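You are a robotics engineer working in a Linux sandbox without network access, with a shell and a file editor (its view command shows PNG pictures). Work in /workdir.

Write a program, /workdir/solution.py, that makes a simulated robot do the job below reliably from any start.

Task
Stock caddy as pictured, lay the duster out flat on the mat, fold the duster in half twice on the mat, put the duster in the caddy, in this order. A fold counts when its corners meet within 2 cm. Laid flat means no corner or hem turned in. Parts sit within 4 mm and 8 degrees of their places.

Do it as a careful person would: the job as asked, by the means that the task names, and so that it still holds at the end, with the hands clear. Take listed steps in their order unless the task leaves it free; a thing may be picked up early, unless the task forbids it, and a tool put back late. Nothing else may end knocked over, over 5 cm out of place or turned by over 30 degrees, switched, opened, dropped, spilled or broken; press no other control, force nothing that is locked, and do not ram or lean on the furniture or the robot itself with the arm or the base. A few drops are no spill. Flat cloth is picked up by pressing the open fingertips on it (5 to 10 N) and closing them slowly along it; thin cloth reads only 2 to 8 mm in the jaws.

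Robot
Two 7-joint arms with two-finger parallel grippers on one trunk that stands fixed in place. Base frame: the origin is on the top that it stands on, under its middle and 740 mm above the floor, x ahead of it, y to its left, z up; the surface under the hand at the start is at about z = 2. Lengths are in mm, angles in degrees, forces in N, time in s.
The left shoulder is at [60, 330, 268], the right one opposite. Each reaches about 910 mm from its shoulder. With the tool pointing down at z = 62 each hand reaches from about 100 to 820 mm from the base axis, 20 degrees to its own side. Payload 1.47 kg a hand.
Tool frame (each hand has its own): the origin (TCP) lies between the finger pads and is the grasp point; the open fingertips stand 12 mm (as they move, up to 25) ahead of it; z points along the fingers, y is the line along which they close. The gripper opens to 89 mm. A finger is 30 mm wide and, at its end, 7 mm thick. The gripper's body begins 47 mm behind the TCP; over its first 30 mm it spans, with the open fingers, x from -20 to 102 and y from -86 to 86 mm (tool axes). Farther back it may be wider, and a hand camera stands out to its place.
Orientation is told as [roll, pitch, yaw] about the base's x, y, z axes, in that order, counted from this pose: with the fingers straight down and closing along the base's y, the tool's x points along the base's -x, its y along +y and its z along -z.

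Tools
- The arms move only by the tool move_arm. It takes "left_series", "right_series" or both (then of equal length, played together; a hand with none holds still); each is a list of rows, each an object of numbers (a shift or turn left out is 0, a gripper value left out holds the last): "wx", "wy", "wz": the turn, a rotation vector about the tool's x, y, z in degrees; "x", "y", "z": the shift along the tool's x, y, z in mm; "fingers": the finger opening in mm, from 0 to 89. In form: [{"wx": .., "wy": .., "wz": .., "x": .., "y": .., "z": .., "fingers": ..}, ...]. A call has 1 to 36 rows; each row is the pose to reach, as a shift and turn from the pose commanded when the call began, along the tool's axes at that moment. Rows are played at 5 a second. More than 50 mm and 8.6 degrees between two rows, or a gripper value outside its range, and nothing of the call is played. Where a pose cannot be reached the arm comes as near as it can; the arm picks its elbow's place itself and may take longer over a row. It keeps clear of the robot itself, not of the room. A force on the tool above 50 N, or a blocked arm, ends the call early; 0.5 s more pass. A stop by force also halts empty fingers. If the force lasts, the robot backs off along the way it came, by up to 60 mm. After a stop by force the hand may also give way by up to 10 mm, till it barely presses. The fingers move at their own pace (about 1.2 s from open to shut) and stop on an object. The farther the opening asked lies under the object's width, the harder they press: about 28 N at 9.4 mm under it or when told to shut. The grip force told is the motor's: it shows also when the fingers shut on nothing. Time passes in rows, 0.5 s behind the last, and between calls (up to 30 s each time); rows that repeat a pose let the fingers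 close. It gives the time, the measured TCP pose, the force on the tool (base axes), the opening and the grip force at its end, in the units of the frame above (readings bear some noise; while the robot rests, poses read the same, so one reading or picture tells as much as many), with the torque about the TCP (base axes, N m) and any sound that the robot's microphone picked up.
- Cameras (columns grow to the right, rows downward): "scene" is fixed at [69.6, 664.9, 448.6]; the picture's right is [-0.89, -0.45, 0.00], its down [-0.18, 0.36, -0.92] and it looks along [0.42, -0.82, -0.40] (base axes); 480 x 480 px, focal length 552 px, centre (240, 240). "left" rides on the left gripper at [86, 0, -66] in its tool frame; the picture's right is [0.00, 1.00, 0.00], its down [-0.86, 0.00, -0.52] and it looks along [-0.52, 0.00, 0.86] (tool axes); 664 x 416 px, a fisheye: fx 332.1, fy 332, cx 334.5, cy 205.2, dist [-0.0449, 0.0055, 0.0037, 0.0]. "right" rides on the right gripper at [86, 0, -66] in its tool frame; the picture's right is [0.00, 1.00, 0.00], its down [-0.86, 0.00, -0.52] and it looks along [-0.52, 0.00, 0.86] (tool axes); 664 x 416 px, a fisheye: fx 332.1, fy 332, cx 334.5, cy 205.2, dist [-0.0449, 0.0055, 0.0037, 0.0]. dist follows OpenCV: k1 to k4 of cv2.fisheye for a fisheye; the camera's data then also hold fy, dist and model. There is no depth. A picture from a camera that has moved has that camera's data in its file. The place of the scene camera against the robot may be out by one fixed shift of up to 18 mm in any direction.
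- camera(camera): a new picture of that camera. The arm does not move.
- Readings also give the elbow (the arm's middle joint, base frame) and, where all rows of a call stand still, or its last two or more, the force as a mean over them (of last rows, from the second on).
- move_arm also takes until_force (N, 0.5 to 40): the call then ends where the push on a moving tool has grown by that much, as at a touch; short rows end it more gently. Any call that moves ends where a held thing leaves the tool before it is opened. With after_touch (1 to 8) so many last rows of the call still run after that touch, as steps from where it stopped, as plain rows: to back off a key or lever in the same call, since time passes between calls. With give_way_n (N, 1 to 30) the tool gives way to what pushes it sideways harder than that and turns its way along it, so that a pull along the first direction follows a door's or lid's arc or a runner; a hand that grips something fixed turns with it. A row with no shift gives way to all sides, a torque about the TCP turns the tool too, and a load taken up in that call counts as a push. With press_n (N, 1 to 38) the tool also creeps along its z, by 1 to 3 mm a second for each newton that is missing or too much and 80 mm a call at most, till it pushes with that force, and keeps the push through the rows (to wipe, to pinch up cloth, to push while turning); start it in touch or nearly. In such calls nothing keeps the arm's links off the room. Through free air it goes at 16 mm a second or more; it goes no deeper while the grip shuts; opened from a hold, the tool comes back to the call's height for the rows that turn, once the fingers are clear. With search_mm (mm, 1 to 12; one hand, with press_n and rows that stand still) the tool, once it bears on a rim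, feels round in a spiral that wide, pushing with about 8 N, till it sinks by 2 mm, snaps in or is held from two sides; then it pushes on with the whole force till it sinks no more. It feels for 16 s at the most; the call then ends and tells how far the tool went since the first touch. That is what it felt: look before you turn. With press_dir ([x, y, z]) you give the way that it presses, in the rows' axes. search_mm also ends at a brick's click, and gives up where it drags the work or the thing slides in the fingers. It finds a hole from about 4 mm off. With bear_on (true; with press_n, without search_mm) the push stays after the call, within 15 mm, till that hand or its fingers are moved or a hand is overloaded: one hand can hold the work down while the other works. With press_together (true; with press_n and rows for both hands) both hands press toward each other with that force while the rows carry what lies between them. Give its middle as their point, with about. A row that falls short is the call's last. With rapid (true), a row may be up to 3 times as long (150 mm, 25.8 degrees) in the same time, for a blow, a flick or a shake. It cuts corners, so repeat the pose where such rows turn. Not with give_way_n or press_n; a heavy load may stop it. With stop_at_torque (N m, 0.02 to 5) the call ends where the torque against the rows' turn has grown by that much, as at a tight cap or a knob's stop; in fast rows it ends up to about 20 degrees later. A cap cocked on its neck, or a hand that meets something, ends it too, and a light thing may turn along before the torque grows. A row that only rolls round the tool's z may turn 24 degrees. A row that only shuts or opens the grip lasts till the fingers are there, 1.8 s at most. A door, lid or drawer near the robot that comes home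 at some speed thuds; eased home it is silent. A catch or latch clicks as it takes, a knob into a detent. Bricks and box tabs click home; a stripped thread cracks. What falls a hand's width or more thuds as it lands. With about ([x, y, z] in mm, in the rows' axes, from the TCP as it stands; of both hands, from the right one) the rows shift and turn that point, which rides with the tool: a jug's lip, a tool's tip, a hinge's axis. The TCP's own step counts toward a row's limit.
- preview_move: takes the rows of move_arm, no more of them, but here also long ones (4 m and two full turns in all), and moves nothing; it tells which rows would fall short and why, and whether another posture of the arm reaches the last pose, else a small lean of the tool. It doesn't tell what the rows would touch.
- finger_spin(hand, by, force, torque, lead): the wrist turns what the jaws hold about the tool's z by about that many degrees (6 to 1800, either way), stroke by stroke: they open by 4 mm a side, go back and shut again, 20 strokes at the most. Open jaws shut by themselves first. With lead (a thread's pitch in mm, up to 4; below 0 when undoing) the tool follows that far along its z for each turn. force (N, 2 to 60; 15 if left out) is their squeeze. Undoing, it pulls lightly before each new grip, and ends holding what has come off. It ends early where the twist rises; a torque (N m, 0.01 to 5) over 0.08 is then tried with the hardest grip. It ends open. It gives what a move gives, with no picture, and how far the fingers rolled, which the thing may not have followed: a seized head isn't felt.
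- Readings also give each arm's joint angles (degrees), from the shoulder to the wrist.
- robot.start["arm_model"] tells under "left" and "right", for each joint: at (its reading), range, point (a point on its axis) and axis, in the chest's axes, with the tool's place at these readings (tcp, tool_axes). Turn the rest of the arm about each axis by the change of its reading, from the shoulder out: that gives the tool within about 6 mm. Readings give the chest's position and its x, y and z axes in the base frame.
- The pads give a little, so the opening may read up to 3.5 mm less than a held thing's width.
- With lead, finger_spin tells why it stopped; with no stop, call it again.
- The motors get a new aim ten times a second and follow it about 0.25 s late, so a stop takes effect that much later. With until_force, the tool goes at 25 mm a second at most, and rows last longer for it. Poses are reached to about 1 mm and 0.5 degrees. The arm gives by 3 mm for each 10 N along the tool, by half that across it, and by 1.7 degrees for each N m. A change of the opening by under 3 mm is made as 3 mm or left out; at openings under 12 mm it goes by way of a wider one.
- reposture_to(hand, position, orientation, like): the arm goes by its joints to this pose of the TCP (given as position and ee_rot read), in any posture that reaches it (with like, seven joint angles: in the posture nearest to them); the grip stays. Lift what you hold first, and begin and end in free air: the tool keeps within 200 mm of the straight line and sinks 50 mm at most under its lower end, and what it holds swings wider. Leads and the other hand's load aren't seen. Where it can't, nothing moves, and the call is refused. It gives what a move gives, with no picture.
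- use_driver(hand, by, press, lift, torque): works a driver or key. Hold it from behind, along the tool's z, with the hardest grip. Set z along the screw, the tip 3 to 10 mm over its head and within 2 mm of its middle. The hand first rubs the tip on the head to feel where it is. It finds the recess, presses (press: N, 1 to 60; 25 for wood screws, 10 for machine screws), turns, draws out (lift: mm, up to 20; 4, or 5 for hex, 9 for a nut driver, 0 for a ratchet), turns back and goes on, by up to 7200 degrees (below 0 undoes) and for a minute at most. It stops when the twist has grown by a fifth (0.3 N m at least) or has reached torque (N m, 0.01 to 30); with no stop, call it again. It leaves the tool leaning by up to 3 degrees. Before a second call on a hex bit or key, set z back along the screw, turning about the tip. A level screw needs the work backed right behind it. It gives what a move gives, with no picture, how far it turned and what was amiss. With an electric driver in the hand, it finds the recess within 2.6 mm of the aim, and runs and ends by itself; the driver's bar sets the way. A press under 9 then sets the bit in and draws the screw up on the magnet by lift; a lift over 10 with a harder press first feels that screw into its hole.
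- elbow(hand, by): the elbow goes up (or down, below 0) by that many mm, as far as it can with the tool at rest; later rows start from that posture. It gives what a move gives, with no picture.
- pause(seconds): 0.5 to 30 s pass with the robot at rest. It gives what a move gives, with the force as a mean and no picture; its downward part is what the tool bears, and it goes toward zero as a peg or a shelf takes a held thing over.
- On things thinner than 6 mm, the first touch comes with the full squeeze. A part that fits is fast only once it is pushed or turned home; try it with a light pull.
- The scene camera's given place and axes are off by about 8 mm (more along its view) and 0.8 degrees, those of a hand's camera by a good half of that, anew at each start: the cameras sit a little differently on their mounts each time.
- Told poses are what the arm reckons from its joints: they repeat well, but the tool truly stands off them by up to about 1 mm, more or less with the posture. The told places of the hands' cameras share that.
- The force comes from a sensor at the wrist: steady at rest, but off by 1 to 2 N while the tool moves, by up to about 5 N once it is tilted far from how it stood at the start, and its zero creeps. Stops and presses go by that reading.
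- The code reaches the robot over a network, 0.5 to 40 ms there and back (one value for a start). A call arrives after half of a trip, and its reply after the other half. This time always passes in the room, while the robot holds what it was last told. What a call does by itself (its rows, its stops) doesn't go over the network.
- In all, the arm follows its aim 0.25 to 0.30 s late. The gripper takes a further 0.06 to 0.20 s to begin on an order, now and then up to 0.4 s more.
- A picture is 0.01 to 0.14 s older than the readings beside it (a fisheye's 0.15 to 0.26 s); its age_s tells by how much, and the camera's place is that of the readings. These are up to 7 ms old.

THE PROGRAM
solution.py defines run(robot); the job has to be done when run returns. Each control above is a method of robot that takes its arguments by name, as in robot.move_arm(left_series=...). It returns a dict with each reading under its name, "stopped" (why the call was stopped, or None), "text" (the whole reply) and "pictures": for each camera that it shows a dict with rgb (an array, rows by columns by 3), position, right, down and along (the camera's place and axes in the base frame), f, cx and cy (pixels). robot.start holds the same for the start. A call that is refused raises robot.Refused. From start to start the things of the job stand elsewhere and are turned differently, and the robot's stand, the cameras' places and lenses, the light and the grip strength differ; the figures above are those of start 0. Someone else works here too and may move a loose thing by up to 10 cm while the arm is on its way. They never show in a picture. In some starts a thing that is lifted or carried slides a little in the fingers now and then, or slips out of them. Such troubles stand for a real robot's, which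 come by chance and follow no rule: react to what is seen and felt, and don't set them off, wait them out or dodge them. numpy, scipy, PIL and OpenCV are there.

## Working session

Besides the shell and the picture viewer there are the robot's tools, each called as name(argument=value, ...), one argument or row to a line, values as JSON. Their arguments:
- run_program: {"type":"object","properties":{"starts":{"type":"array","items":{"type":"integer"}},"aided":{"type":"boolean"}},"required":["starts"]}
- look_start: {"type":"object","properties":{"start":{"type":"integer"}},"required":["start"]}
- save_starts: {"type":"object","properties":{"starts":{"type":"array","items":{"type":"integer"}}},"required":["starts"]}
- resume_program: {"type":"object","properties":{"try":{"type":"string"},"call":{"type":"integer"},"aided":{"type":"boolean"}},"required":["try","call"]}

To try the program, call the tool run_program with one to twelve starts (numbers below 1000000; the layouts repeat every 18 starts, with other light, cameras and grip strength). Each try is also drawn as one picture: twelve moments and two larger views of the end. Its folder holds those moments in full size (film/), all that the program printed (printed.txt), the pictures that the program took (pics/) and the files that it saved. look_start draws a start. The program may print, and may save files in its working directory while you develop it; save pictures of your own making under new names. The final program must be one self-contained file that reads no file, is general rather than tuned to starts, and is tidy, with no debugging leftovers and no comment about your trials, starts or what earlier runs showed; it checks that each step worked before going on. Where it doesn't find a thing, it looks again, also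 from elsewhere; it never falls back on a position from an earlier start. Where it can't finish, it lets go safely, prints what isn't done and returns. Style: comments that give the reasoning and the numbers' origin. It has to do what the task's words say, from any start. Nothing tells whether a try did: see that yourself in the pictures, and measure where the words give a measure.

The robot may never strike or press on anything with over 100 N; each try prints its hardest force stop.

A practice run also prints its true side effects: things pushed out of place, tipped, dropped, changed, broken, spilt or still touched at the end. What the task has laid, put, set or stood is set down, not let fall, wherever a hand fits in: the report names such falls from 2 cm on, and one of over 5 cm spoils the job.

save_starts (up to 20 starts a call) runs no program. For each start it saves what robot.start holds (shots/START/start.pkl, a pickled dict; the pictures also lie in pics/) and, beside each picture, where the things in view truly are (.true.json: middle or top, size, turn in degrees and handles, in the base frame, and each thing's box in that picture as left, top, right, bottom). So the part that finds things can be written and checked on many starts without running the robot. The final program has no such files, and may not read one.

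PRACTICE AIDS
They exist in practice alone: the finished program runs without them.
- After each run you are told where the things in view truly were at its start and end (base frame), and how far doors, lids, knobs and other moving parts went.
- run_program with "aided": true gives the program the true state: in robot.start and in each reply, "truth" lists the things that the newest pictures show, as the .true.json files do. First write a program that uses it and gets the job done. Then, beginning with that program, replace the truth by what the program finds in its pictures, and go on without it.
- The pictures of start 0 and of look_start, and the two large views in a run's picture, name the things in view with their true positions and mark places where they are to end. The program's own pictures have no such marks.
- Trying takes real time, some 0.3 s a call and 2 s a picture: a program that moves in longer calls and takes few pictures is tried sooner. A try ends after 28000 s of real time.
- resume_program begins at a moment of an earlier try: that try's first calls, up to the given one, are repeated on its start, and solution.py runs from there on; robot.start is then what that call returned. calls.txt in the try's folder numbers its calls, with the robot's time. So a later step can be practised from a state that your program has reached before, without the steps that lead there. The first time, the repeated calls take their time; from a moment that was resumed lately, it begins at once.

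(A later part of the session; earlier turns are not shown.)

```bash
cd /workdir && sleep 5; cat /tmp/o1; tail -5 solution.py
```

```text
085_start27 [ 248. -202.    0.] tug ok 0.0s
085_start27 [ 248. -202.    0.] fold1 ok 0.9s
085_start27 [ 248. -202.    0.] fold2 ok 0.1s
False
085_start27 [ 248. -202.    0.] down none 0.0s
085_start27 [ 248. -202.    0.] unfold ok 0.4s
[136. 131. 134. 136.]
085_start20 [ 299. -201.   -0.] tug none 0.1s
085_start20 [ 299. -201.   -0.] fold1 ok 0.9s
085_start20 [ 299. -201.   -0.] fold2 ok 0.1s
True
085_start20 [ 299. -201.   -0.] down none 0.0s
085_start20 [ 299. -201.   -0.] unfold ok 0.8s
[138. 136. 133. 139.]
    if not truth(a,'duster'): return ''
    o=own(a); return 'SPREAD %.0f xy %.0f'%(max(dist(p,q) for p in o for q in o),max(dist(p[:2],q[:2]) for p in o for q in o))
STATES = {0: ({'left': [4.2, -1.46, 1.71, -0.18, 0.27, 0.17], 'right': [7.41, 3.21, 3.9, -0.55, -0.43, 0.15]}, (347, -150, 0), (410, -484, 0)), 1: ({'left': [2.442, 1.067, 2.983, -0.685, -0.418, 0.17], 'right': [2.419, -1.265, -2.592, -0.565, -0.04, 0.423]}, (346.99, -250.75, 0.07), (414.52, -574.65, 0.19)), 9: ({'left': [1.566, 1.441, 6.365, -0.526, -0.011, 0.387], 'right': [-0.175, 4.036, 2.39, -0.452, 0.304, 0.4]}, (247.55, -200.48, 0.06), (314.47, -524.32, 0.13)), 2: ({'left': [4.781, -2.289, 5.502, 0.073, -0.072, 0.294], 'right': [4.648, -2.561, -0.432, -0.447, 0.46, -0.035]}, (296.15, -202.33, 0.07), (363.12, -525.9, 0.06)), 4: ({'left': [-0.942, 2.709, 7.0, -0.206, 0.057, -0.161], 'right': [-2.678, 2.925, -2.384, -0.508, 0.355, -0.21]}, (347.33, -250.14, -0.16), (413.51, -575.1, -0.08)), 7: ({'left': [1.278, -5.662, 6.351, -0.217, 0.021, 0.176], 'right': [-4.385, 0.78, 3.237, -0.333, 0.333, -0.468]}, (348.28, -148.49, -0.24), (414.24, -474.71, -0.25)), 8: ({'left':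 [-1.544, -1.17, -4.107, -0.441, 0.128, 0.065], 'right': [-0.154, -0.55, 1.643, -0.16, 0.277, -0.118]}, (297.41, -250.55, -0.14), (363.5, -575.32, -0.04)), 10: ({'left': [-4.01, -1.463, -0.985, 0.052, 0.281, 0.192], 'right': [-5.701, -1.897, -8.187, -0.122, 0.151, 0.688]}, (348.33, -151.48, 0.07), (415.16, -475.13, 0.1)), 11: ({'left': [3.706, -1.988, -1.059, -0.131, -0.233, -0.02], 'right': [0.293, -0.466, -7.861, 0.103, 0.379, 0.358]}, (346.67, -151.17, 0.05), (413.57, -475.27, 0.04)), 12: ({'left': [2.691, 3.153, -0.812, 0.357, 0.321, 0.047], 'right': [-3.154, -0.348, 13.857, -0.578, -0.083, 0.262]}, (347.06, -252.47, 0.02), (414.26, -577.02, 0.12)), 3: ({'left': [4.245, -2.297, 5.187, 0.152, 0.065, -0.094], 'right': [2.081, -2.775, -2.226, -0.135, 0.014, 0.209]}, (297.83, -200.78, 0.06), (364.69, -524.84, 0.09)), 5: ({'left': [1.402, -0.941, 6.219, -0.094, -0.1, -0.196], 'right': [3.14, 0.976, -2.107, -0.358, 0.072, -0.11]}, (349.78, -249.62, 0.02), (416.52, -574.67, 0.11)), 6: ({'left': [-5.014, 1.009, 13.961, 0.182, -0.008, -0.076], 'right': [-1.56, 0.916, 2.863, -0.172, 0.965, 0.114]}, (347.57, -250.22, -0.2), (413.95, -574.77, -0.02)), 13: ({'left': [-0.951, 4.067, 5.6, 0.11, -0.084, -0.106], 'right': [0.631, -1.102, 3.991, -0.301, 0.202, -0.13]}, (347.3, -250.34, 0.08), (415.12, -575.03, 0.24)), 14: ({'left': [-0.32, -3.287, 15.598, -0.111, 0.071, 0.03], 'right': [-1.004, -0.364, -5.647, -0.41, 0.368, 0.294]}, (348.73, -151.54, 0.07), (415.25, -475.45, 0.04)), 15: ({'left': [6.083, -2.77, -6.428, -0.694, 0.163, 0.099], 'right': [0.69, 2.1, 6.037, -0.24, 0.098, 0.198]}, (349.96, -151.36, -0.47), (414.18, -475.48, -0.41)), 18: ({'left': [3.256, -3.432, -1.573, 0.301, -0.009, -0.066], 'right': [-0.716, -2.861, 7.981, 0.05, 0.234, -0.147]}, (347.47, -151.82, 0.1), (414.6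, -475.51, 0.12)), 20: ({'left': [-1.237, 1.739, 3.534, -0.336, 0.133, 0.074], 'right': [0.175, -4.068, -1.7, -0.106, -0.006, -0.275]}, (299.19, -200.77, -0.11), (365.4, -525.02, -0.02)), 21: ({'left': [3.448, 3.528, 7.008, 0.04, 0.129, 0.554], 'right': [-5.487, -3.741, -0.018, 0.024, 0.046, -0.102]}, (296.91, -201.86, 0.05), (363.46, -525.36, -0.02)), 22: ({'left': [-0.828, -2.821, -2.719, -0.255, -0.17, -0.022], 'right': [3.99, 1.717, 9.564, -0.049, 0.551, 0.232]}, (347.59, -251.15, -0.04), (414.65, -575.48, 0.08)), 25: ({'left': [2.995, -0.143, 2.932, 0.189, -0.232, -0.144], 'right': [2.406, 0.511, -3.154, -0.282, 0.103, -0.097]}, (344.83, -151.66, 0.28), (413.35, -475.33, 0.31)), 26: ({'left': [-3.375, -2.654, 7.096, -0.245, -0.139, -0.181], 'right': [-2.912, 1.208, -3.613, -0.237, 0.083, -0.382]}, (296.76, -249.84, 0.06), (363.94, -574.24, 0.13)), 27: ({'left': [6.568, -0.824, 10.854, -0.018, 0.175, 0.374], 'right': [-3.368, -2.562, -8.367, 0.15, -0.017, 0.164]}, (247.63, -202.32, 0.01), (314.03, -526.41, 0.02)), 28: ({'left': [4.595, 1.782, 1.303, 0.391, 0.049, 0.188], 'right': [-2.095, -1.804, -1.642, -0.276, -0.293, -0.032]}, (345.51, -152.57, 0.22), (413.42, -475.78, 0.25)), 30: ({'left': [3.83, -3.681, 9.316, -0.138, -0.259, 0.455], 'right': [-0.611, 0.44, 3.502, 0.266, 0.206, -0.412]}, (346.7, -249.31, -0.09), (413.46, -574.11, -0.01)), 34: ({'left': [-3.143, 4.735, 4.217, 0.095, 0.314, -0.079], 'right': [-1.313, -3.052, 3.469, -0.198, 0.454, 0.219]}, (349.51, -251.06, -0.17), (415.29, -575.04, -0.11)), 35: ({'left': [-0.043, -0.105, 4.175, 0.027, -0.203, 0.007], 'right': [-0.996, 0.544, -1.707, -0.468, 0.336, -0.084]}, (349.21, -151.5, -0.12), (415.37, -475.8, -0.03)), 45: ({'left': [-1.484, 1.119, 5.15, -0.213, -0.176, -0.073], 'right': [2.142, -0.23, 1.005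, -0.49, 0.362, -0.659]}, (246.74, -202.45, 0.2), (314.74, -525.77, 0.26))}
AGAIN=True
CAP=3400
```

run_program(
  starts=[19,23,24,29,31,32,33,36,38,39,44,63],
  aided=true,
)

```text
start 19: the program ran to its end; ended at 1350 s after 601 calls; force stops 0; side effects: duster is still touched; picture: runs/090_start19/film.png
truly, at the start (base frame, mm): screen spray middle [513.0, 117.0, 58.0], turned -50.0 degrees; swab tube middle [437.0, 57.0, 45.0], turned -144.0 degrees; air blower middle [530.0, 0.0, 54.0], turned -174.0 degrees; keyboard brush middle [448.0, 274.0, 48.0], turned -112.0 degrees; putty pot middle [414.0, -9.0, 30.0], turned -168.0 degrees; duster middle [224.0, 112.0, 17.0], its own corners [[336.0, 105.0, 1.0], [279.0, 57.0, 5.0], [128.0, 122.0, 2.0], [194.0, 207.0, 10.0]], 27% lying open; mat top [347.0, -250.0, 2.0], turned -90.0 degrees; caddy top [288.0, -575.0, 4.0], turned -90.0 degrees; leaflet middle [641.0, -255.0, 133.0], turned -91.0 degrees; caddy middle [317.0, -575.0, 15.0], turned -90.0 degrees
truly, at the end (base frame, mm): duster middle [385.0, 79.0, 2.0], its own corners [[526.0, -53.0, 1.0], [508.0, 211.0, 11.0], [244.0, 214.0, 1.0], [250.0, -61.0, 1.0]], 99% lying open; mat top [347.0, -250.0, 2.0], turned -90.0 degrees; red t-shirt middle [348.0, 487.0, 30.0], its own corners (two of the hem, then the upper outer ends) [[313.0, 498.0, 2.0], [323.0, 556.0, 2.0], [304.0, 519.0, 23.0], [383.0, 487.0, 2.0]], the middle of its top edge [381.0, 551.0, 2.0], 21% lying open; leaflet middle [641.0, -255.0, 133.0], turned -91.0 degrees
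Not done: folding the duster and putting it in the caddy

start 23: the program ran to its end; ended at 1209 s after 536 calls; force stops 0; side effects: duster is still touched; picture: runs/090_start23/film.png
truly, at the start (base frame, mm): screen spray middle [312.0, -22.0, 58.0], turned 37.0 degrees; swab tube middle [454.0, -39.0, 45.0], turned -116.0 degrees; air blower middle [446.0, 90.0, 54.0], turned -1.0 degrees; keyboard brush middle [609.0, 34.0, 48.0], turned -100.0 degrees; putty pot middle [508.0, 129.0, 30.0], turned 136.0 degrees; duster middle [162.0, 76.0, 20.0], its own corners [[237.0, 144.0, 1.0], [235.0, 60.0, 25.0], [74.0, 38.0, 2.0], [87.0, 127.0, 4.0]], 24% lying open; mat top [347.0, -250.0, 2.0], turned -90.0 degrees; caddy top [288.0, -575.0, 4.0], turned -90.0 degrees; leaflet middle [638.0, -246.0, 133.0], turned -91.0 degrees; caddy middle [317.0, -575.0, 15.0], turned -90.0 degrees
truly, at the end (base frame, mm): screen spray middle [414.0, -486.0, 62.0], turned 8.0 degrees; swab tube middle [413.0, -529.0, 49.0], turned -146.0 degrees; air blower middle [414.0, -579.0, 58.0], turned -31.0 degrees; keyboard brush middle [415.0, -625.0, 52.0], turned 80.0 degrees; putty pot middle [415.0, -668.0, 34.0], turned 106.0 degrees; duster middle [358.0, -152.0, 8.0], its own corners [[301.0, -92.0, 13.0], [300.0, -98.0, 9.0], [297.0, -84.0, 11.0], [294.0, -91.0, 2.0]], 23% lying open; mat top [347.0, -250.0, 2.0], turned -90.0 degrees; caddy top [288.0, -575.0, 4.0], turned -90.0 degrees; leaflet middle [638.0, -246.0, 133.0], turned -91.0 degrees; caddy middle [317.0, -575.0, 15.0], turned -90.0 degrees
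Not done: folding the duster and putting it in the caddy

start 24: the program ran to its end; ended at 1356 s after 631 calls; force stops 0; side effects: duster is still touched; picture: runs/090_start24/film.png
truly, at the start (base frame, mm): screen spray middle [401.0, -3.0, 58.0], turned 98.0 degrees; swab tube middle [452.0, 10.0, 45.0], turned 14.0 degrees; air blower middle [569.0, -4.0, 54.0], turned 6.0 degrees; keyboard brush middle [457.0, 133.0, 48.0], turned -34.0 degrees; putty pot middle [410.0, 142.0, 30.0], turned -1.0 degrees; duster middle [216.0, 86.0, 15.0], its own corners [[316.0, 124.0, 1.0], [269.0, 53.0, 9.0], [122.0, 28.0, 1.0], [140.0, 141.0, 4.0]], 25% lying open; mat top [347.0, -250.0, 2.0], turned -90.0 degrees; caddy top [288.0, -575.0, 4.0], turned -90.0 degrees; leaflet middle [637.0, -309.0, 133.0], turned -90.0 degrees; caddy middle [317.0, -575.0, 15.0], turned -90.0 degrees
truly, at the end (base frame, mm): screen spray middle [415.0, -485.0, 62.0], turned 28.0 degrees; swab tube middle [415.0, -528.0, 49.0], turned -16.0 degrees; air blower middle [415.0, -577.0, 58.0], turned -65.0 degrees; keyboard brush middle [415.0, -626.0, 52.0], turned -95.0 degrees; putty pot middle [415.0, -667.0, 34.0], turned -60.0 degrees; duster middle [349.0, 102.0, 6.0], its own corners [[409.0, 273.0, 10.0], [454.0, 49.0, 15.0], [296.0, -30.0, 34.0], [277.0, 149.0, 1.0]], 61% lying open; mat top [347.0, -250.0, 2.0], turned -90.0 degrees; caddy top [289.0, -575.0, 4.0], turned -90.0 degrees; red t-shirt middle [348.0, 487.0, 30.0], its own corners (two of the hem, then the upper outer ends) [[313.0, 498.0, 2.0], [323.0, 556.0, 2.0], [304.0, 519.0, 23.0], [383.0, 487.0, 2.0]], the middle of its top edge [381.0, 551.0, 2.0], 21% lying open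; leaflet middle [637.0, -309.0, 133.0], turned -90.0 degrees
Not done: folding the duster and putting it in the caddy

start 29: the program ran to its end; ended at 1267 s after 577 calls; force stops 0; side effects: duster is still touched; picture: runs/090_start29/film.png
truly, at the start (base frame, mm): screen spray middle [361.0, 156.0, 58.0], turned 170.0 degrees; swab tube middle [501.0, 218.0, 45.0], turned -132.0 degrees; air blower middle [475.0, 103.0, 54.0], turned -172.0 degrees; keyboard brush middle [462.0, 329.0, 48.0], turned 70.0 degrees; putty pot middle [610.0, 136.0, 30.0], turned -42.0 degrees; duster middle [212.0, 166.0, 19.0], its own corners [[318.0, 201.0, 17.0], [274.0, 137.0, 19.0], [102.0, 106.0, 1.0], [194.0, 235.0, 1.0]], 24% lying open; mat top [347.0, -150.0, 2.0], turned -90.0 degrees; caddy top [288.0, -475.0, 4.0], turned -90.0 degrees; leaflet middle [637.0, -175.0, 133.0], turned -89.0 degrees; caddy middle [317.0, -475.0, 15.0], turned -90.0 degrees
truly, at the end (base frame, mm): screen spray middle [414.0, -385.0, 62.0], turned 140.0 degrees; swab tube middle [415.0, -429.0, 49.0], turned -160.0 degrees; air blower middle [414.0, -479.0, 58.0], turned 156.0 degrees; keyboard brush middle [414.0, -527.0, 52.0], turned 42.0 degrees; putty pot middle [414.0, -567.0, 34.0], turned -93.0 degrees; duster middle [354.0, -130.0, 5.0], its own corners [[290.0, 10.0, 7.0], [294.0, 7.0, 2.0], [292.0, -268.0, 8.0], [293.0, -260.0, 15.0]], 51% lying open; mat top [347.0, -150.0, 2.0], turned -90.0 degrees; caddy top [288.0, -475.0, 4.0], turned -90.0 degrees; leaflet middle [637.0, -176.0, 133.0], turned -89.0 degrees; caddy middle [317.0, -475.0, 15.0], turned -90.0 degrees; red t-shirt middle [348.0, 587.0, 30.0], its own corners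 (two of the hem, then the upper outer ends) [[313.0, 598.0, 2.0], [323.0, 656.0, 2.0], [304.0, 619.0, 23.0], [383.0, 587.0, 2.0]], the middle of its top edge [381.0, 651.0, 2.0], 21% lying open
Trying again: the right hand did not arrive: stopped in row 11 (right hand): the held thing left the tool; the commanded pose is now the measured one
Not done: folding the duster and putting it in the caddy

start 31: the program ran to its end; ended at 1299 s after 579 calls; force stops 0; side effects: duster is still touched; picture: runs/090_start31/film.png
truly, at the start (base frame, mm): screen spray middle [345.0, -16.0, 58.0], turned 110.0 degrees; swab tube middle [438.0, 96.0, 45.0], turned -79.0 degrees; air blower middle [413.0, -50.0, 54.0], turned -97.0 degrees; keyboard brush middle [628.0, 64.0, 48.0], turned -94.0 degrees; putty pot middle [513.0, -37.0, 30.0], turned -97.0 degrees; duster middle [220.0, 88.0, 18.0], its own corners [[310.0, 153.0, 20.0], [288.0, 83.0, 19.0], [145.0, 25.0, 1.0], [180.0, 157.0, 1.0]], 23% lying open; mat top [347.0, -250.0, 2.0], turned -90.0 degrees; caddy top [288.0, -575.0, 4.0], turned -90.0 degrees; leaflet middle [646.0, -270.0, 133.0], turned -90.0 degrees; caddy middle [317.0, -575.0, 15.0], turned -90.0 degrees
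truly, at the end (base frame, mm): screen spray middle [414.0, -486.0, 62.0], turned 80.0 degrees; swab tube middle [414.0, -528.0, 49.0], turned -109.0 degrees; air blower middle [413.0, -578.0, 58.0], turned -127.0 degrees; keyboard brush middle [414.0, -627.0, 52.0], turned -124.0 degrees; putty pot middle [414.0, -666.0, 34.0], turned 153.0 degrees; duster middle [332.0, 107.0, 8.0], its own corners [[277.0, 105.0, 1.0], [334.0, 211.0, 1.0], [437.0, 50.0, 1.0], [325.0, -57.0, 1.0]], 41% lying open; mat top [347.0, -250.0, 2.0], turned -90.0 degrees; caddy top [288.0, -575.0, 4.0], turned -90.0 degrees; red t-shirt middle [348.0, 487.0, 30.0], its own corners (two of the hem, then the upper outer ends) [[313.0, 498.0, 2.0], [323.0, 556.0, 2.0], [304.0, 519.0, 23.0], [383.0, 487.0, 2.0]], the middle of its top edge [382.0, 550.0, 2.0], 21% lying open; leaflet middle [646.0, -270.0, 133.0], turned -90.0 degrees
Not done: folding the duster and putting it in the caddy

start 32: the program ran to its end; ended at 1092 s after 496 calls; force stops 0; side effects: duster is still touched; picture: runs/090_start32/film.png
truly, at the start (base frame, mm): screen spray middle [335.0, 95.0, 58.0], turned 109.0 degrees; swab tube middle [411.0, 176.0, 45.0], turned -103.0 degrees; air blower middle [540.0, 204.0, 54.0], turned -69.0 degrees; keyboard brush middle [560.0, 302.0, 48.0], turned 58.0 degrees; putty pot middle [438.0, 118.0, 30.0], turned 111.0 degrees; duster middle [201.0, 198.0, 15.0], its own corners [[306.0, 178.0, 1.0], [238.0, 148.0, 25.0], [93.0, 191.0, 2.0], [187.0, 294.0, 1.0]], 27% lying open; mat top [347.0, -150.0, 2.0], turned -90.0 degrees; caddy top [288.0, -475.0, 4.0], turned -90.0 degrees; leaflet middle [646.0, -152.0, 133.0], turned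 -89.0 degrees; caddy middle [317.0, -475.0, 15.0], turned -90.0 degrees
truly, at the end (base frame, mm): screen spray middle [414.0, -386.0, 62.0], turned 79.0 degrees; swab tube middle [414.0, -428.0, 49.0], turned -135.0 degrees; air blower middle [415.0, -478.0, 58.0], turned -100.0 degrees; keyboard brush middle [414.0, -527.0, 52.0], turned 27.0 degrees; putty pot middle [413.0, -567.0, 34.0], turned 81.0 degrees; duster middle [190.0, 214.0, 281.0], its own corners [[214.0, 319.0, 183.0], [195.0, 119.0, 223.0], [178.0, 89.0, 230.0], [157.0, 320.0, 247.0]], 16% lying open; mat top [347.0, -150.0, 2.0], turned -90.0 degrees; caddy top [288.0, -475.0, 4.0], turned -90.0 degrees; red t-shirt middle [348.0, 587.0, 30.0], its own corners (two of the hem, then the upper outer ends) [[313.0, 598.0, 2.0], [323.0, 656.0, 2.0], [304.0, 619.0, 23.0], [383.0, 587.0, 2.0]], the middle of its top edge [381.0, 651.0, 2.0], 21% lying open
Not done: folding the duster and putting it in the caddy

start 33: the program ran to its end; ended at 1233 s after 561 calls; force stops 0; side effects: none; picture: runs/090_start33/film.png
truly, at the start (base frame, mm): screen spray middle [437.0, 348.0, 58.0], turned -55.0 degrees; swab tube middle [612.0, 85.0, 45.0], turned 15.0 degrees; air blower middle [429.0, 108.0, 54.0], turned 77.0 degrees; keyboard brush middle [480.0, 181.0, 48.0], turned 108.0 degrees; putty pot middle [672.0, 184.0, 30.0], turned -115.0 degrees; duster middle [176.0, 164.0, 15.0], its own corners [[274.0, 212.0, 1.0], [240.0, 146.0, 28.0], [85.0, 114.0, 2.0], [93.0, 213.0, 1.0]], 26% lying open; mat top [347.0, -150.0, 2.0], turned -90.0 degrees; caddy top [288.0, -475.0, 4.0], turned -90.0 degrees; leaflet middle [646.0, -187.0, 133.0], turned -90.0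 degrees
truly, at the end (base frame, mm): screen spray middle [415.0, -385.0, 62.0], turned -85.0 degrees; swab tube middle [415.0, -428.0, 49.0], turned -26.0 degrees; air blower middle [414.0, -478.0, 58.0], turned 57.0 degrees; keyboard brush middle [415.0, -526.0, 52.0], turned 78.0 degrees; putty pot middle [414.0, -566.0, 34.0], turned -145.0 degrees; duster middle [315.0, 59.0, 3.0], its own corners [[431.0, 201.0, 1.0], [414.0, -46.0, 2.0], [183.0, -82.0, 5.0], [174.0, 187.0, 5.0]], 97% lying open; mat top [347.0, -150.0, 2.0], turned -90.0 degrees; caddy top [288.0, -475.0, 4.0], turned -90.0 degrees; caddy middle [317.0, -475.0, 15.0], turned -90.0 degrees; red t-shirt middle [348.0, 587.0, 30.0], its own corners (two of the hem, then the upper outer ends) [[313.0, 598.0, 2.0], [323.0, 656.0, 2.0], [304.0, 619.0, 23.0], [383.0, 587.0, 2.0]], the middle of its top edge [382.0, 650.0, 2.0], 21% lying open
Trying again: the fingers missed one of the pack's spines
Not done: folding the duster and putting it in the caddy

start 36: the program ran to its end; ended at 1189 s after 570 calls; force stops 0; side effects: duster is still touched; picture: runs/090_start36/film.png
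truly, at the start (base frame, mm): screen spray middle [449.0, 274.0, 58.0], turned 85.0 degrees; swab tube middle [626.0, 182.0, 45.0], turned -84.0 degrees; air blower middle [498.0, 130.0, 54.0], turned -149.0 degrees; keyboard brush middle [426.0, 58.0, 48.0], turned -137.0 degrees; putty pot middle [402.0, 115.0, 30.0], turned 148.0 degrees; duster middle [184.0, 205.0, 17.0], its own corners [[280.0, 258.0, 1.0], [250.0, 203.0, 29.0], [96.0, 129.0, 1.0], [108.0, 250.0, 17.0]], 25% lying open; mat top [347.0, -150.0, 2.0], turned -90.0 degrees; caddy top [288.0, -475.0, 4.0], turned -90.0 degrees; leaflet middle [643.0, -158.0, 133.0], turned -89.0 degrees; caddy middle [317.0, -475.0, 15.0], turned -90.0 degrees
truly, at the end (base frame, mm): screen spray middle [415.0, -384.0, 62.0], turned 55.0 degrees; swab tube middle [415.0, -428.0, 49.0], turned -134.0 degrees; air blower middle [416.0, -478.0, 58.0], turned 180.0 degrees; keyboard brush middle [416.0, -525.0, 52.0], turned -167.0 degrees; putty pot middle [415.0, -567.0, 34.0], turned 117.0 degrees; duster middle [337.0, 93.0, 228.0], its own corners [[464.0, 128.0, 98.0], [201.0, 98.0, 104.0], [206.0, 76.0, 340.0], [463.0, 76.0, 340.0]], 14% lying open; mat top [347.0, -150.0, 2.0], turned -90.0 degrees; caddy top [289.0, -475.0, 4.0], turned -90.0 degrees; leaflet middle [643.0, -158.0, 133.0], turned -89.0 degrees
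Trying again: the duster slipped out
Not done: folding the duster and putting it in the caddy

start 38: the program ran to its end; ended at 1355 s after 602 calls; force stops 0; side effects: duster is still touched; picture: runs/090_start38/film.png
truly, at the start (base frame, mm): screen spray middle [302.0, 315.0, 58.0], turned -14.0 degrees; swab tube middle [376.0, 29.0, 45.0], turned -26.0 degrees; air blower middle [520.0, 182.0, 54.0], turned -3.0 degrees; keyboard brush middle [458.0, 77.0, 48.0], turned -132.0 degrees; putty pot middle [393.0, 108.0, 30.0], turned -130.0 degrees; duster middle [209.0, 108.0, 17.0], its own corners [[311.0, 153.0, 11.0], [273.0, 82.0, 23.0], [110.0, 74.0, 1.0], [196.0, 190.0, 1.0]], 25% lying open; mat top [297.0, -200.0, 2.0], turned -90.0 degrees; caddy top [238.0, -525.0, 4.0], turned -90.0 degrees; leaflet middle [587.0, -209.0, 133.0], turned -89.0 degrees; caddy middle [267.0, -525.0, 15.0], turned -90.0 degrees
truly, at the end (base frame, mm): screen spray middle [365.0, -435.0, 62.0], turned -44.0 degrees; swab tube middle [365.0, -478.0, 49.0], turned -56.0 degrees; air blower middle [365.0, -528.0, 58.0], turned -93.0 degrees; keyboard brush middle [365.0, -576.0, 52.0], turned -153.0 degrees; putty pot middle [365.0, -617.0, 34.0], turned -160.0 degrees; duster middle [498.0, 143.0, 9.0], its own corners [[379.0, 114.0, 7.0], [469.0, 144.0, 13.0], [482.0, 204.0, 12.0], [391.0, 193.0, 23.0]], 32% lying open; mat top [297.0, -200.0, 2.0], turned -90.0 degrees; caddy top [238.0, -525.0, 4.0], turned -90.0 degrees; red t-shirt middle [298.0, 537.0, 30.0], its own corners (two of the hem, then the upper outer ends) [[263.0, 548.0, 2.0], [273.0, 606.0, 2.0], [254.0, 569.0, 23.0], [333.0, 537.0, 2.0]], the middle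 of its top edge [331.0, 601.0, 2.0], 21% lying open; leaflet middle [587.0, -209.0, 133.0], turned -89.0 degrees
Trying again: the left hand did not arrive: stopped in row 10 (left hand): the held thing left the tool; the commanded pose is now the measured one
Not done: folding the duster and putting it in the caddy

start 39: the program ran to its end; ended at 1221 s after 541 calls; force stops 0; side effects: duster is still touched; picture: runs/090_start39/film.png
truly, at the start (base frame, mm): screen spray middle [316.0, 107.0, 58.0], turned 93.0 degrees; swab tube middle [219.0, 12.0, 45.0], turned 12.0 degrees; air blower middle [447.0, 208.0, 54.0], turned 157.0 degrees; keyboard brush middle [273.0, 51.0, 48.0], turned 146.0 degrees; putty pot middle [423.0, 44.0, 30.0], turned -61.0 degrees; duster middle [155.0, 106.0, 19.0], its own corners [[242.0, 178.0, 14.0], [228.0, 104.0, 1.0], [74.0, 55.0, 1.0], [88.0, 169.0, 1.0]], 25% lying open; mat top [297.0, -200.0, 2.0], turned -90.0 degrees; caddy top [238.0, -525.0, 4.0], turned -90.0 degrees; leaflet middle [591.0, -241.0, 133.0], turned -88.0 degrees; caddy middle [267.0, -525.0, 15.0], turned -90.0 degrees
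truly, at the end (base frame, mm): screen spray middle [364.0, -435.0, 62.0], turned 83.0 degrees; swab tube middle [365.0, -478.0, 49.0], turned -67.0 degrees; air blower middle [364.0, -529.0, 58.0], turned 127.0 degrees; keyboard brush middle [364.0, -575.0, 52.0], turned 117.0 degrees; putty pot middle [365.0, -617.0, 34.0], turned -91.0 degrees; duster middle [309.0, -185.0, 4.0], its own corners [[190.0, -30.0, 2.0], [463.0, -66.0, 2.0], [423.0, -339.0, 4.0], [156.0, -301.0, 4.0]], 98% lying open; mat top [297.0, -200.0, 2.0], turned -90.0 degrees; caddy top [238.0, -525.0, 4.0], turned -90.0 degrees; caddy middle [267.0, -525.0, 15.0], turned -90.0 degrees; leaflet middle [591.0, -241.0, 133.0], turned -88.0 degrees
Not done: folding the duster and putting it in the caddy

start 44: the program ran to its end; ended at 1292 s after 602 calls; force stops 0; side effects: duster is still touched; picture: runs/090_start44/film.png
truly, at the start (base frame, mm): screen spray middle [401.0, -34.0, 58.0], turned -29.0 degrees; swab tube middle [242.0, -8.0, 45.0], turned 78.0 degrees; air blower middle [375.0, 93.0, 54.0], turned 99.0 degrees; keyboard brush middle [462.0, 99.0, 48.0], turned 77.0 degrees; putty pot middle [582.0, 49.0, 30.0], turned -84.0 degrees; duster middle [148.0, 68.0, 19.0], its own corners [[236.0, 132.0, 19.0], [211.0, 48.0, 18.0], [78.0, 25.0, 1.0], [62.0, 120.0, 6.0]], 23% lying open; mat top [297.0, -250.0, 2.0], turned -90.0 degrees; caddy top [238.0, -575.0, 4.0], turned -90.0 degrees; leaflet middle [594.0, -267.0, 133.0], turned -91.0 degrees; caddy middle [267.0, -575.0, 15.0], turned -90.0 degrees
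truly, at the end (base frame, mm): screen spray middle [364.0, -485.0, 62.0], turned -59.0 degrees; swab tube middle [365.0, -529.0, 49.0], turned 46.0 degrees; air blower middle [365.0, -579.0, 58.0], turned 59.0 degrees; keyboard brush middle [364.0, -627.0, 52.0], turned -21.0 degrees; putty pot middle [365.0, -667.0, 34.0], turned 132.0 degrees; duster middle [388.0, 105.0, 3.0], its own corners [[514.0, 239.0, 1.0], [499.0, -32.0, 1.0], [286.0, -28.0, 0.0], [277.0, 232.0, 1.0]], 85% lying open; mat top [297.0, -250.0, 2.0], turned -90.0 degrees; caddy top [238.0, -575.0, 4.0], turned -90.0 degrees; red t-shirt middle [298.0, 487.0, 30.0], its own corners (two of the hem, then the upper outer ends) [[263.0, 498.0, 2.0], [273.0, 556.0, 2.0], [254.0, 519.0, 23.0], [333.0, 487.0, 2.0]], the middle of its top edge [332.0, 550.0, 2.0], 21% lying open; leaflet middle [594.0, -267.0, 133.0], turned -91.0 degrees
Trying again: the fingers missed the keyboard brush
Trying again: the left hand did not arrive: out of reach
Trying again: the left hand did not arrive: out of reach
Trying again: the left hand did not arrive: out of reach
Trying again: the left hand did not arrive: out of reach
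Trying again: the right hand did not arrive: stopped in row 5 (right hand): the held thing left the tool; the commanded pose is now the measured one
Trying again: the left hand did not arrive: out of reach
Trying again: the left hand did not arrive: out of reach
Trying again: the fingers came up empty
Not done: folding the duster and putting it in the caddy

start 63: the program ran to its end; ended at 1509 s after 887 calls; force stops 0; side effects: none; picture: runs/090_start63/film.png
truly, at the start (base frame, mm): screen spray middle [289.0, 102.0, 58.0], turned -68.0 degrees; swab tube middle [301.0, 206.0, 45.0], turned 130.0 degrees; air blower middle [363.0, 276.0, 54.0], turned -91.0 degrees; keyboard brush middle [255.0, 13.0, 48.0], turned -136.0 degrees; putty pot middle [492.0, 124.0, 30.0], turned -142.0 degrees; duster middle [98.0, 125.0, 17.0], its own corners [[162.0, 186.0, 1.0], [172.0, 107.0, 19.0], [18.0, 69.0, 2.0], [10.0, 177.0, 1.0]], 25% lying open; mat top [247.0, -200.0, 2.0], turned -90.0 degrees; caddy top [188.0, -525.0, 4.0], turned -90.0 degrees; leaflet middle [546.0, -220.0, 133.0], turned -90.0 degrees
truly, at the end (base frame, mm): screen spray middle [314.0, -436.0, 62.0], turned -98.0 degrees; swab tube middle [313.0, -479.0, 49.0], turned 40.0 degrees; air blower middle [314.0, -529.0, 58.0], turned -121.0 degrees; keyboard brush middle [313.0, -576.0, 52.0], turned -167.0 degrees; putty pot middle [313.0, -617.0, 34.0], turned 158.0 degrees; duster middle [255.0, -89.0, 3.0], its own corners [[418.0, 7.0, 1.0], [153.0, 75.0, 7.0], [87.0, -190.0, 2.0], [352.0, -220.0, 2.0]], 98% lying open; mat top [247.0, -200.0, 2.0], turned -90.0 degrees; caddy top [188.0, -525.0, 4.0], turned -90.0 degrees; caddy middle [217.0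, -525.0, 15.0], turned -90.0 degrees; leaflet middle [526.0, -272.0, 133.0], turned -87.0 degrees
Trying again: the left hand did not arrive: stopped in row 4 (left hand): the arm was blocked (arm near the other arm); the commanded pose is now the measured one
Trying again: the left hand did not arrive: out of reach
Trying again: the left hand did not arrive: out of reach
Trying again: the left hand did not arrive: out of reach
Trying again: the left hand did not arrive: out of reach
Trying again: the left hand did not arrive: out of reach
Trying again: the left hand did not arrive: out of reach
Trying again: the left hand did not arrive: out of reach
Trying again: the left hand did not arrive: out of reach
Trying again: the left hand did not arrive: out of reach
Trying again: the left hand did not arrive: out of reach
Trying again: the left hand did not arrive: out of reach
Trying again: the left hand did not arrive: out of reach
Trying again: the left hand did not arrive: out of reach
Trying again: the left hand did not arrive: out of reach
Trying again: the left hand did not arrive: out of reach
Trying again: the left hand did not arrive: out of reach
Trying again: the left hand did not arrive: out of reach
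Trying again: the left hand did not arrive: out of reach
Trying again: the left hand did not arrive: out of reach
Trying again: the left hand did not arrive: out of reach
Trying again: the left hand did not arrive: out of reach
Trying again: the left hand did not arrive: out of reach
Trying again: the left hand did not arrive: out of reach
Trying again: the left hand did not arrive: out of reach
Trying again: the left hand did not arrive: out of reach
Trying again: the left hand did not arrive: out of reach
Trying again: the left hand did not arrive: out of reach
Trying again: the left hand did not arrive: out of reach
Trying again: the left hand did not arrive: out of reach
Trying again: the left hand did not arrive: out of reach
Trying again: the left hand did not arrive: out of reach
Trying again: the left hand did not arrive: out of reach
Trying again: the left hand did not arrive: out of reach
Trying again: the left hand did not arrive: out of reach
Trying again: the left hand did not arrive: out of reach
Trying again: the left hand did not arrive: out of reach
Not done: folding the duster and putting it in the caddy
```

```bash
cd /workdir; python3 dev/cs.py 090_start19 090_start23 090_start24 090_start29 090_start31 090_start32 090_start33 090_start36 090_start38 090_start39 090_start44 090_start63 | cut -c1-900
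```

```text
== 090_start19
=.26@240 TRAIL [3.6] =.32@279 Pn:B36/C28 [2.9,1.9] =.75@351 S2 =.81@382 Pn:A37/B38 [1.9,1.6] =.90@452 S2 =.97@482 Pm:B32/C30 [2.4,2.4] =.92@545 S3 =.97@582 DRAW =.97@610 FOLD [3.1,2.9] =.48@670{7,8} 1[-0,2]0.963[4.8.5.7]open0SPREAD283xy283 [2.9] =.25@718{6,11,8,8,6,10} 2[2,3]0.983[6.3.6.3]open6SPREAD11xy9 STOW =.26@764{6,10,14,8,7,17} 2[5,9]0.954[4.9.3.11]open9SPREAD17xy16 DONE =.26@766{6,10,14,8,7,17} 2[5,9]0.952[4.9.3.12]open9SPREAD17xy16 REDO TRAIL [1.9] =.41@816 Pn:C39/ [4.3,1.9] =.54@885 Pf:D22/A36 [1.9,1.9] =.70@949 Pn:C44/B23 [3.6,4.3] =.72@1031 S2 =.80@1062 Pm:B33/A33 [1.9,1.6] =.86@1131 S3 =.95@1165 DRAW =.97@1191 =.98@1210 =.98@1227 Pn:C36/B35 [1.9,1.9] =.92@1287 S2 =.98@1326 Pm:C33/B32 TIMEUP
== 090_start23
=.23@210 TRAIL [2.0] =.37@255 Pf:B30/A28D46 [2.0,2.8] =.52@325 Pn:C34/D32A36 [2.4,2.4] =.83@390 S2 =.88@420 Pm:B36/A39 [1.6,2.0] =.86@494 S3 =.95@535 DRAW =.97@563 FOLD [2.8,2.4] =.49@618{5,11} 1[-0,1]0.973[3.3.11.7]open0SPREAD277xy277 [2.4] =.25@665{20,6,18,5,19,6} 2[3,5]0.927[8.11.18.4]open18SPREAD20xy20 REDO TRAIL [8.0] =.27@705 Pn:C55/D37 [1.6,7.6] =.55@772 Pf:B10/A30 [2.8,2.0] =.65@833 Pn:C30/D34 [2.4,2.4] =.78@888 S2 =.94@923 Pm:D29/A30 [2.4,2.4] =.88@983 S3 =.95@1022 DRAW =.97@1049 S1 =.98@1089 FOLD [2.8,2.8] =.49@1143{13,9} 1[-1,1]0.974[3.4.4.6]open0SPREAD280xy280 [2.8] =.25@1191{6,12,9,9,4,9} 2[1,4]0.966[6.3.13.4]open13SPREAD12xy12 REDO TRAIL TIMEUP
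== 090_start24
=.24@282 TRAIL [2.5] =.31@323 Pn:C42/A37 [2.0,3.2] =.34@389 Pf:B30D55/A33 [2.0,2.5] =.83@457 S0 =.96@491 Pm:C32/D31 [2.5,1.5] [2.5] =.88@582 S3 =.88@623 DRAW =.88@650 S1 =.93@689 DRAW =.91@713 S3- S0 =.92@743 S3- S2 =.92@769 S3- S0 =.92@797 S3- Pn:A35/B36 [2.5,2.0] =.82@863 S2 =.89@900 Pm:A33/B32 [2.5,2.5] =.79@971 S3 =.86@1011 DRAW =.96@1039 S0 =.97@1075 S1 =.99@1111 DRAW =.98@1137 S3- S2 =.99@1168 FOLD [2.5,2.5] =.50@1215{11,6} 1[1,-1]0.986[3.2.8.4]open0SPREAD278xy278 [2.5] =.25@1258{23,2,19,14,17,13} 2[3,5]0.963[5.7.15.4]open15SPREAD23xy22 REDO TRAIL [2.0] =.27@1298 Pn:/D20C35 [2.5,2.0] TIMEUP
== 090_start29
=.23@314 TRAIL [4.8] =.33@352 Pn:B34/C42 [2.1,2.1] =.74@454 S2 =.80@486 Pn:A39/B35 [2.3,1.3] [2.3] =.86@584 S2 =.94@614 DRAW =.93@636 Pn:D31/A31 [2.3,2.3] =.88@698 S2 =.96@727 DRAW =.98@747 FOLD [2.3,2.3] =.49@802{2,2} 1[-1,1]0.983[2.3.6.7]open0SPREAD276xy276 [2.3] =.25@842{17,3,19,13,20,10} 2[4,5]0.941[5.11.13.5]open13SPREAD20xy19 REDO TRAIL [2.1] =.25@876 Pn:/D25C34 [3.6,3.6] =.53@943 Pf:A52/D30 [2.3,2.1] =.85@1000 S0 =.96@1034 Pm:B22/C29 [2.1,2.1] =.89@1102 S3 =.97@1142 DRAW =.97@1161 =.98@1185 FOLD [2.7,2.7] =.49@1244{8,12} 1[0,2]0.972[3.4.5.7]open0SPREAD279xy279 [2.7] TIMEUP
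== 090_start31
=.22@232 TRAIL [3.2] =.32@271 Pn:B36/C43 [1.6,2.9] =.75@348 S2 =.88@384 Pm:B30/C38 [2.0,2.3] =.88@455 S3 =.96@496 DRAW =.97@524 S1 =.99@562 FOLD [2.9,2.3] =.49@619{3,7} 1[-0,-1]0.981[3.3.4.7]open0SPREAD278xy278 [2.9] =.25@667{12,10,4,10,6,13} 2[1,3]0.976[5.3.7.3]open7SPREAD13xy13 STOW =.27@714{12,14,7,8,8,19} 2[5,11]0.966[3.10.7.11]open10SPREAD19xy19 DONE =.27@717{12,14,7,8,8,19} 2[4,11]0.967[3.10.6.10]open10SPREAD19xy19 REDO TRAIL [2.0] =.43@768 Pn:D51/A41 [2.0,1.6] =.52@831 Pf:B33/A36 [2.0,2.0] =.88@884 S0 =.96@915 Pm:C31/D32 [2.0,2.0] =.91@995 S3 =.97@1036 DRAW =.98@1062 FOLD [2.9,2.3] =.49@1119{9,5} 1[-0,-0]0.988[3.2.7.6]open0SPREAD277xy277 [2.9] =.25@1168{2,19,7,14,15,6} 2[2,5]0.942[6.11.10.5]open10SPREAD19xy19 REDO TRAIL [2.0] =.29@1203 Pn:D20/A19B31 [4.0,2.0] =.43@1273 Pf:D22/C34 TIMEUP
== 090_start32
=.26@254 TRAIL [4.1] =.34@298 Pf:A43/ [4.1,3.2] =.26@368 Pn:A43/B40 [4.1,6.4] =.44@438 Pf:D28/C35 [2.0,2.3] =.89@501 S0 =.94@536 Pm:A34/B34 [2.3,1.7] =.86@610 S3 =.97@652 DRAW =.96@671 FOLD [2.9,2.3] =.48@726{3,6} 1[-1,-1]0.981[3.3.10.4]open0SPREAD276xy276 [2.9] =.25@776{17,8,17,5,20,8} 2[1,2]0.972[6.5.13.3]open13SPREAD20xy20 REDO TRAIL [4.9] =.30@814 Pn:B39A42/D31C33 [6.1,3.5] =.27@882 Pn:B32A49/C48D49 [4.9,3.5] =.35@949 Pn:B33A49/C24 [6.4,0.0] [2.9] =.41@1036 Pf:/ [1.7,3.2] TIMEUP
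== 090_start33
=.24@289 TRAIL [2.8] =.34@335 Pn:C15/D17 [0.8,2.5] [2.5] =.58@427 Pf:B31/A33 [2.5,2.0] =.90@490 S0 =.95@525 Pm:D33/A34 [2.5,1.7] =.91@590 S3 =.97@629 DRAW =.96@648 FOLD [2.8,2.5] =.48@709{7,17} 1[-2,3]0.967[2.4.6.8]open0SPREAD277xy277 [2.8] =.25@753{7,4,4,11,8,7} 2[2,3]0.967[5.4.9.6]open9SPREAD11xy10 STOW !the fingers missed one of the  =.24@797{7,4,6,10,10,6} 2[2,2]0.942[9.6.9.7]open9SPREAD10xy10 REDO TRAIL [2.8] =.29@836 Pn:B27C36/A44D44 [2.0,2.0] =.40@904 Pn:C34/A15 [2.5,6.4] =.38@966 Pf:/D37B39 [6.4,2.5] =.82@1028 S0- Pm:D4/A23 [2.8,1.7] =.85@1094 S3 =.91@1134 Pn:B35/C44 [1.7,2.5] =.83@1208 S2 TIMEUP
== 090_start36
=.24@319 TRAIL [2.9] =.32@359 Pf:A40/ [4.0,3.2] =.25@426 Pn:B55D59/C53 [6.7,2.9] =.39@490 Pf:A39/D29 [3.2,2.4] =.70@558 Pm:C45/D39 [1.6,1.9] !the duster slipped out =.27@650 TRAIL [8.8] =.40@690 Pn:C44/B31 [1.9,3.5] =.66@762 Pf:D29/A55 [1.3,2.9] [4.5] =.78@844 S0- Pm:C42/B41 [1.9,2.4] =.71@926 Pn:D32/C35 [2.4,2.4] =.87@982 S2 =.96@1016 DRAW =.94@1038 Pm:D34/C32 [2.4,2.4] =.82@1099 S3 =.94@1137 DRAW =.95@1155 Pm:B36/C38 [1.9,1.9] TIMEUP
== 090_start38
=.24@302 TRAIL [3.2] =.35@346 Pn:B32/ [2.5,2.5] =.77@415 S2 =.86@446 Pn:A42/B41 [2.0,4.5] =.91@518 S2 =.95@548 Pf:D30/ [2.5,0.0] [2.5] =.66@630 Pm:A34/B10C58 [2.5,2.5] =.81@689 S3 =.92@729 Pm:D33/A32 [1.5,0.0] [2.5,2.5] =.81@837 S3 =.84@874 DRAW =.81@893 Pn:B33/C33 [2.5,2.0] =.94@951 S2 =.99@988 Pm:C33/D31 [2.5,1.2] [2.5] =.85@1086 S3 =.92@1122 DRAW =.95@1149 S3- S0 =.99@1182 FOLD [2.8,2.8] =.49@1234{4,4} 1[0,-1]0.984[3.3.6.7]open0SPREAD279xy279 [2.5] =.25@1276{3,15,4,14,17,1} 2[3,4]0.958[5.9.13.4]open13SPREAD17xy16 REDO TRAIL [2.8] =.30@1335 TRAIL TIMEUP
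== 090_start39
=.24@194 TRAIL [6.4] =.29@242 Pn:D42/C37 [6.0,2.0] =.42@321 Pf:D12/C28 [2.4,0.0] [2.4] =.81@400 S0 =.89@433 Pm:A34/B32 [1.6,2.4] =.88@510 S3 =.96@550 DRAW =.97@577 FOLD [2.8,2.4] =.49@638{4,6} 1[-0,-1]0.981[4.2.9.4]open0SPREAD277xy277 [2.8] =.25@688{15,3,17,7,18,6} 2[3,3]0.959[3.7.11.4]open11SPREAD18xy16 REDO TRAIL [2.0] =.38@743 Pf:A56/ [2.4,2.8] =.42@806 Pn:A12B13/C34D46 [1.6,2.4] =.92@872 S2 =.96@907 Pm:C34/D17 [2.0,2.4] =.86@979 S3 =.92@1014 DRAW =.96@1041 Pn:A31/B31 [1.6,2.4] =.90@1105 S2 =.97@1137 DRAW =.96@1166 S1 =.98@1202 FOLD TIMEUP
== 090_start44
=.22@460 TRAIL [3.6] =.28@504 Pn:B39/ [2.0,0.0] [0.0] !the fingers came up empty =.31@579 Pn:C43/D34 [7.2,7.2] =.30@647 Pf:B31C36/A47 [1.6,6.4] =.61@713 Pn:C32/ [2.0,2.4] =.72@772 S2 =.89@807 Pm:C34/D30 [2.4,2.4] =.90@874 S3- DRAW =.96@901 S3- S3- S2- S0 =.98@932 S3- S2- S3- S1 =.98@969 FOLD [2.8,2.8] =.49@1022{6,4} 1[0,-3]0.985[2.2.7.8]open0SPREAD277xy277 [2.4] =.25@1067{3,13,4,10,12,3} 2[1,4]0.957[7.7.11.5]open11SPREAD13xy13 REDO TRAIL [2.4] =.36@1117 Pn:B32/ [7.2,3.2] =.39@1191 Pf:A32/D8 [2.0,2.0] =.86@1252 S0- Pm:B31/C33 TIMEUP
== 090_start63
=.25@292 TRAIL [2.7] =.44@335 Pn:B57/A28C31 [2.7,6.1] =.65@399 Pn:A41/D32 [1.7,2.1] =.84@461 S2 =.97@502 Pf:B30/C31 [2.3,2.3] =.90@569 S0 =.97@603 Pm:A33/D32 [2.3,2.3] =.84@675 S3 =.88@717 S0 =.96@750 DRAW =.97@775 Pn:C42/B41 [2.3,2.3] =.89@831 S2 =.97@865 TRAIL [0.0] [2.3] =.40@927 Pn:/ [2.7,2.1] =.59@1020 Pf:D32/A18 [2.3,2.3] =.77@1083 S0 =.87@1115 Pm:C34/B23 [2.3,5.2] =.81@1186 S3 !the left hand did not arrive:  !the left hand did not arrive:  !the left hand did not arrive:  !the left hand did not arrive:  !the left hand did not arrive:  !the left hand did not arrive:  !the left hand did not arrive:  !the left hand did not arrive:  !the left hand did not arrive: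  !the left hand did not arrive:  !the left hand did not arrive:  !the left hand did not arrive:  !the left hand did not arrive:  !the left hand did not arrive:  !the left hand did not arrive:  !the left hand did not arrive:  !
```

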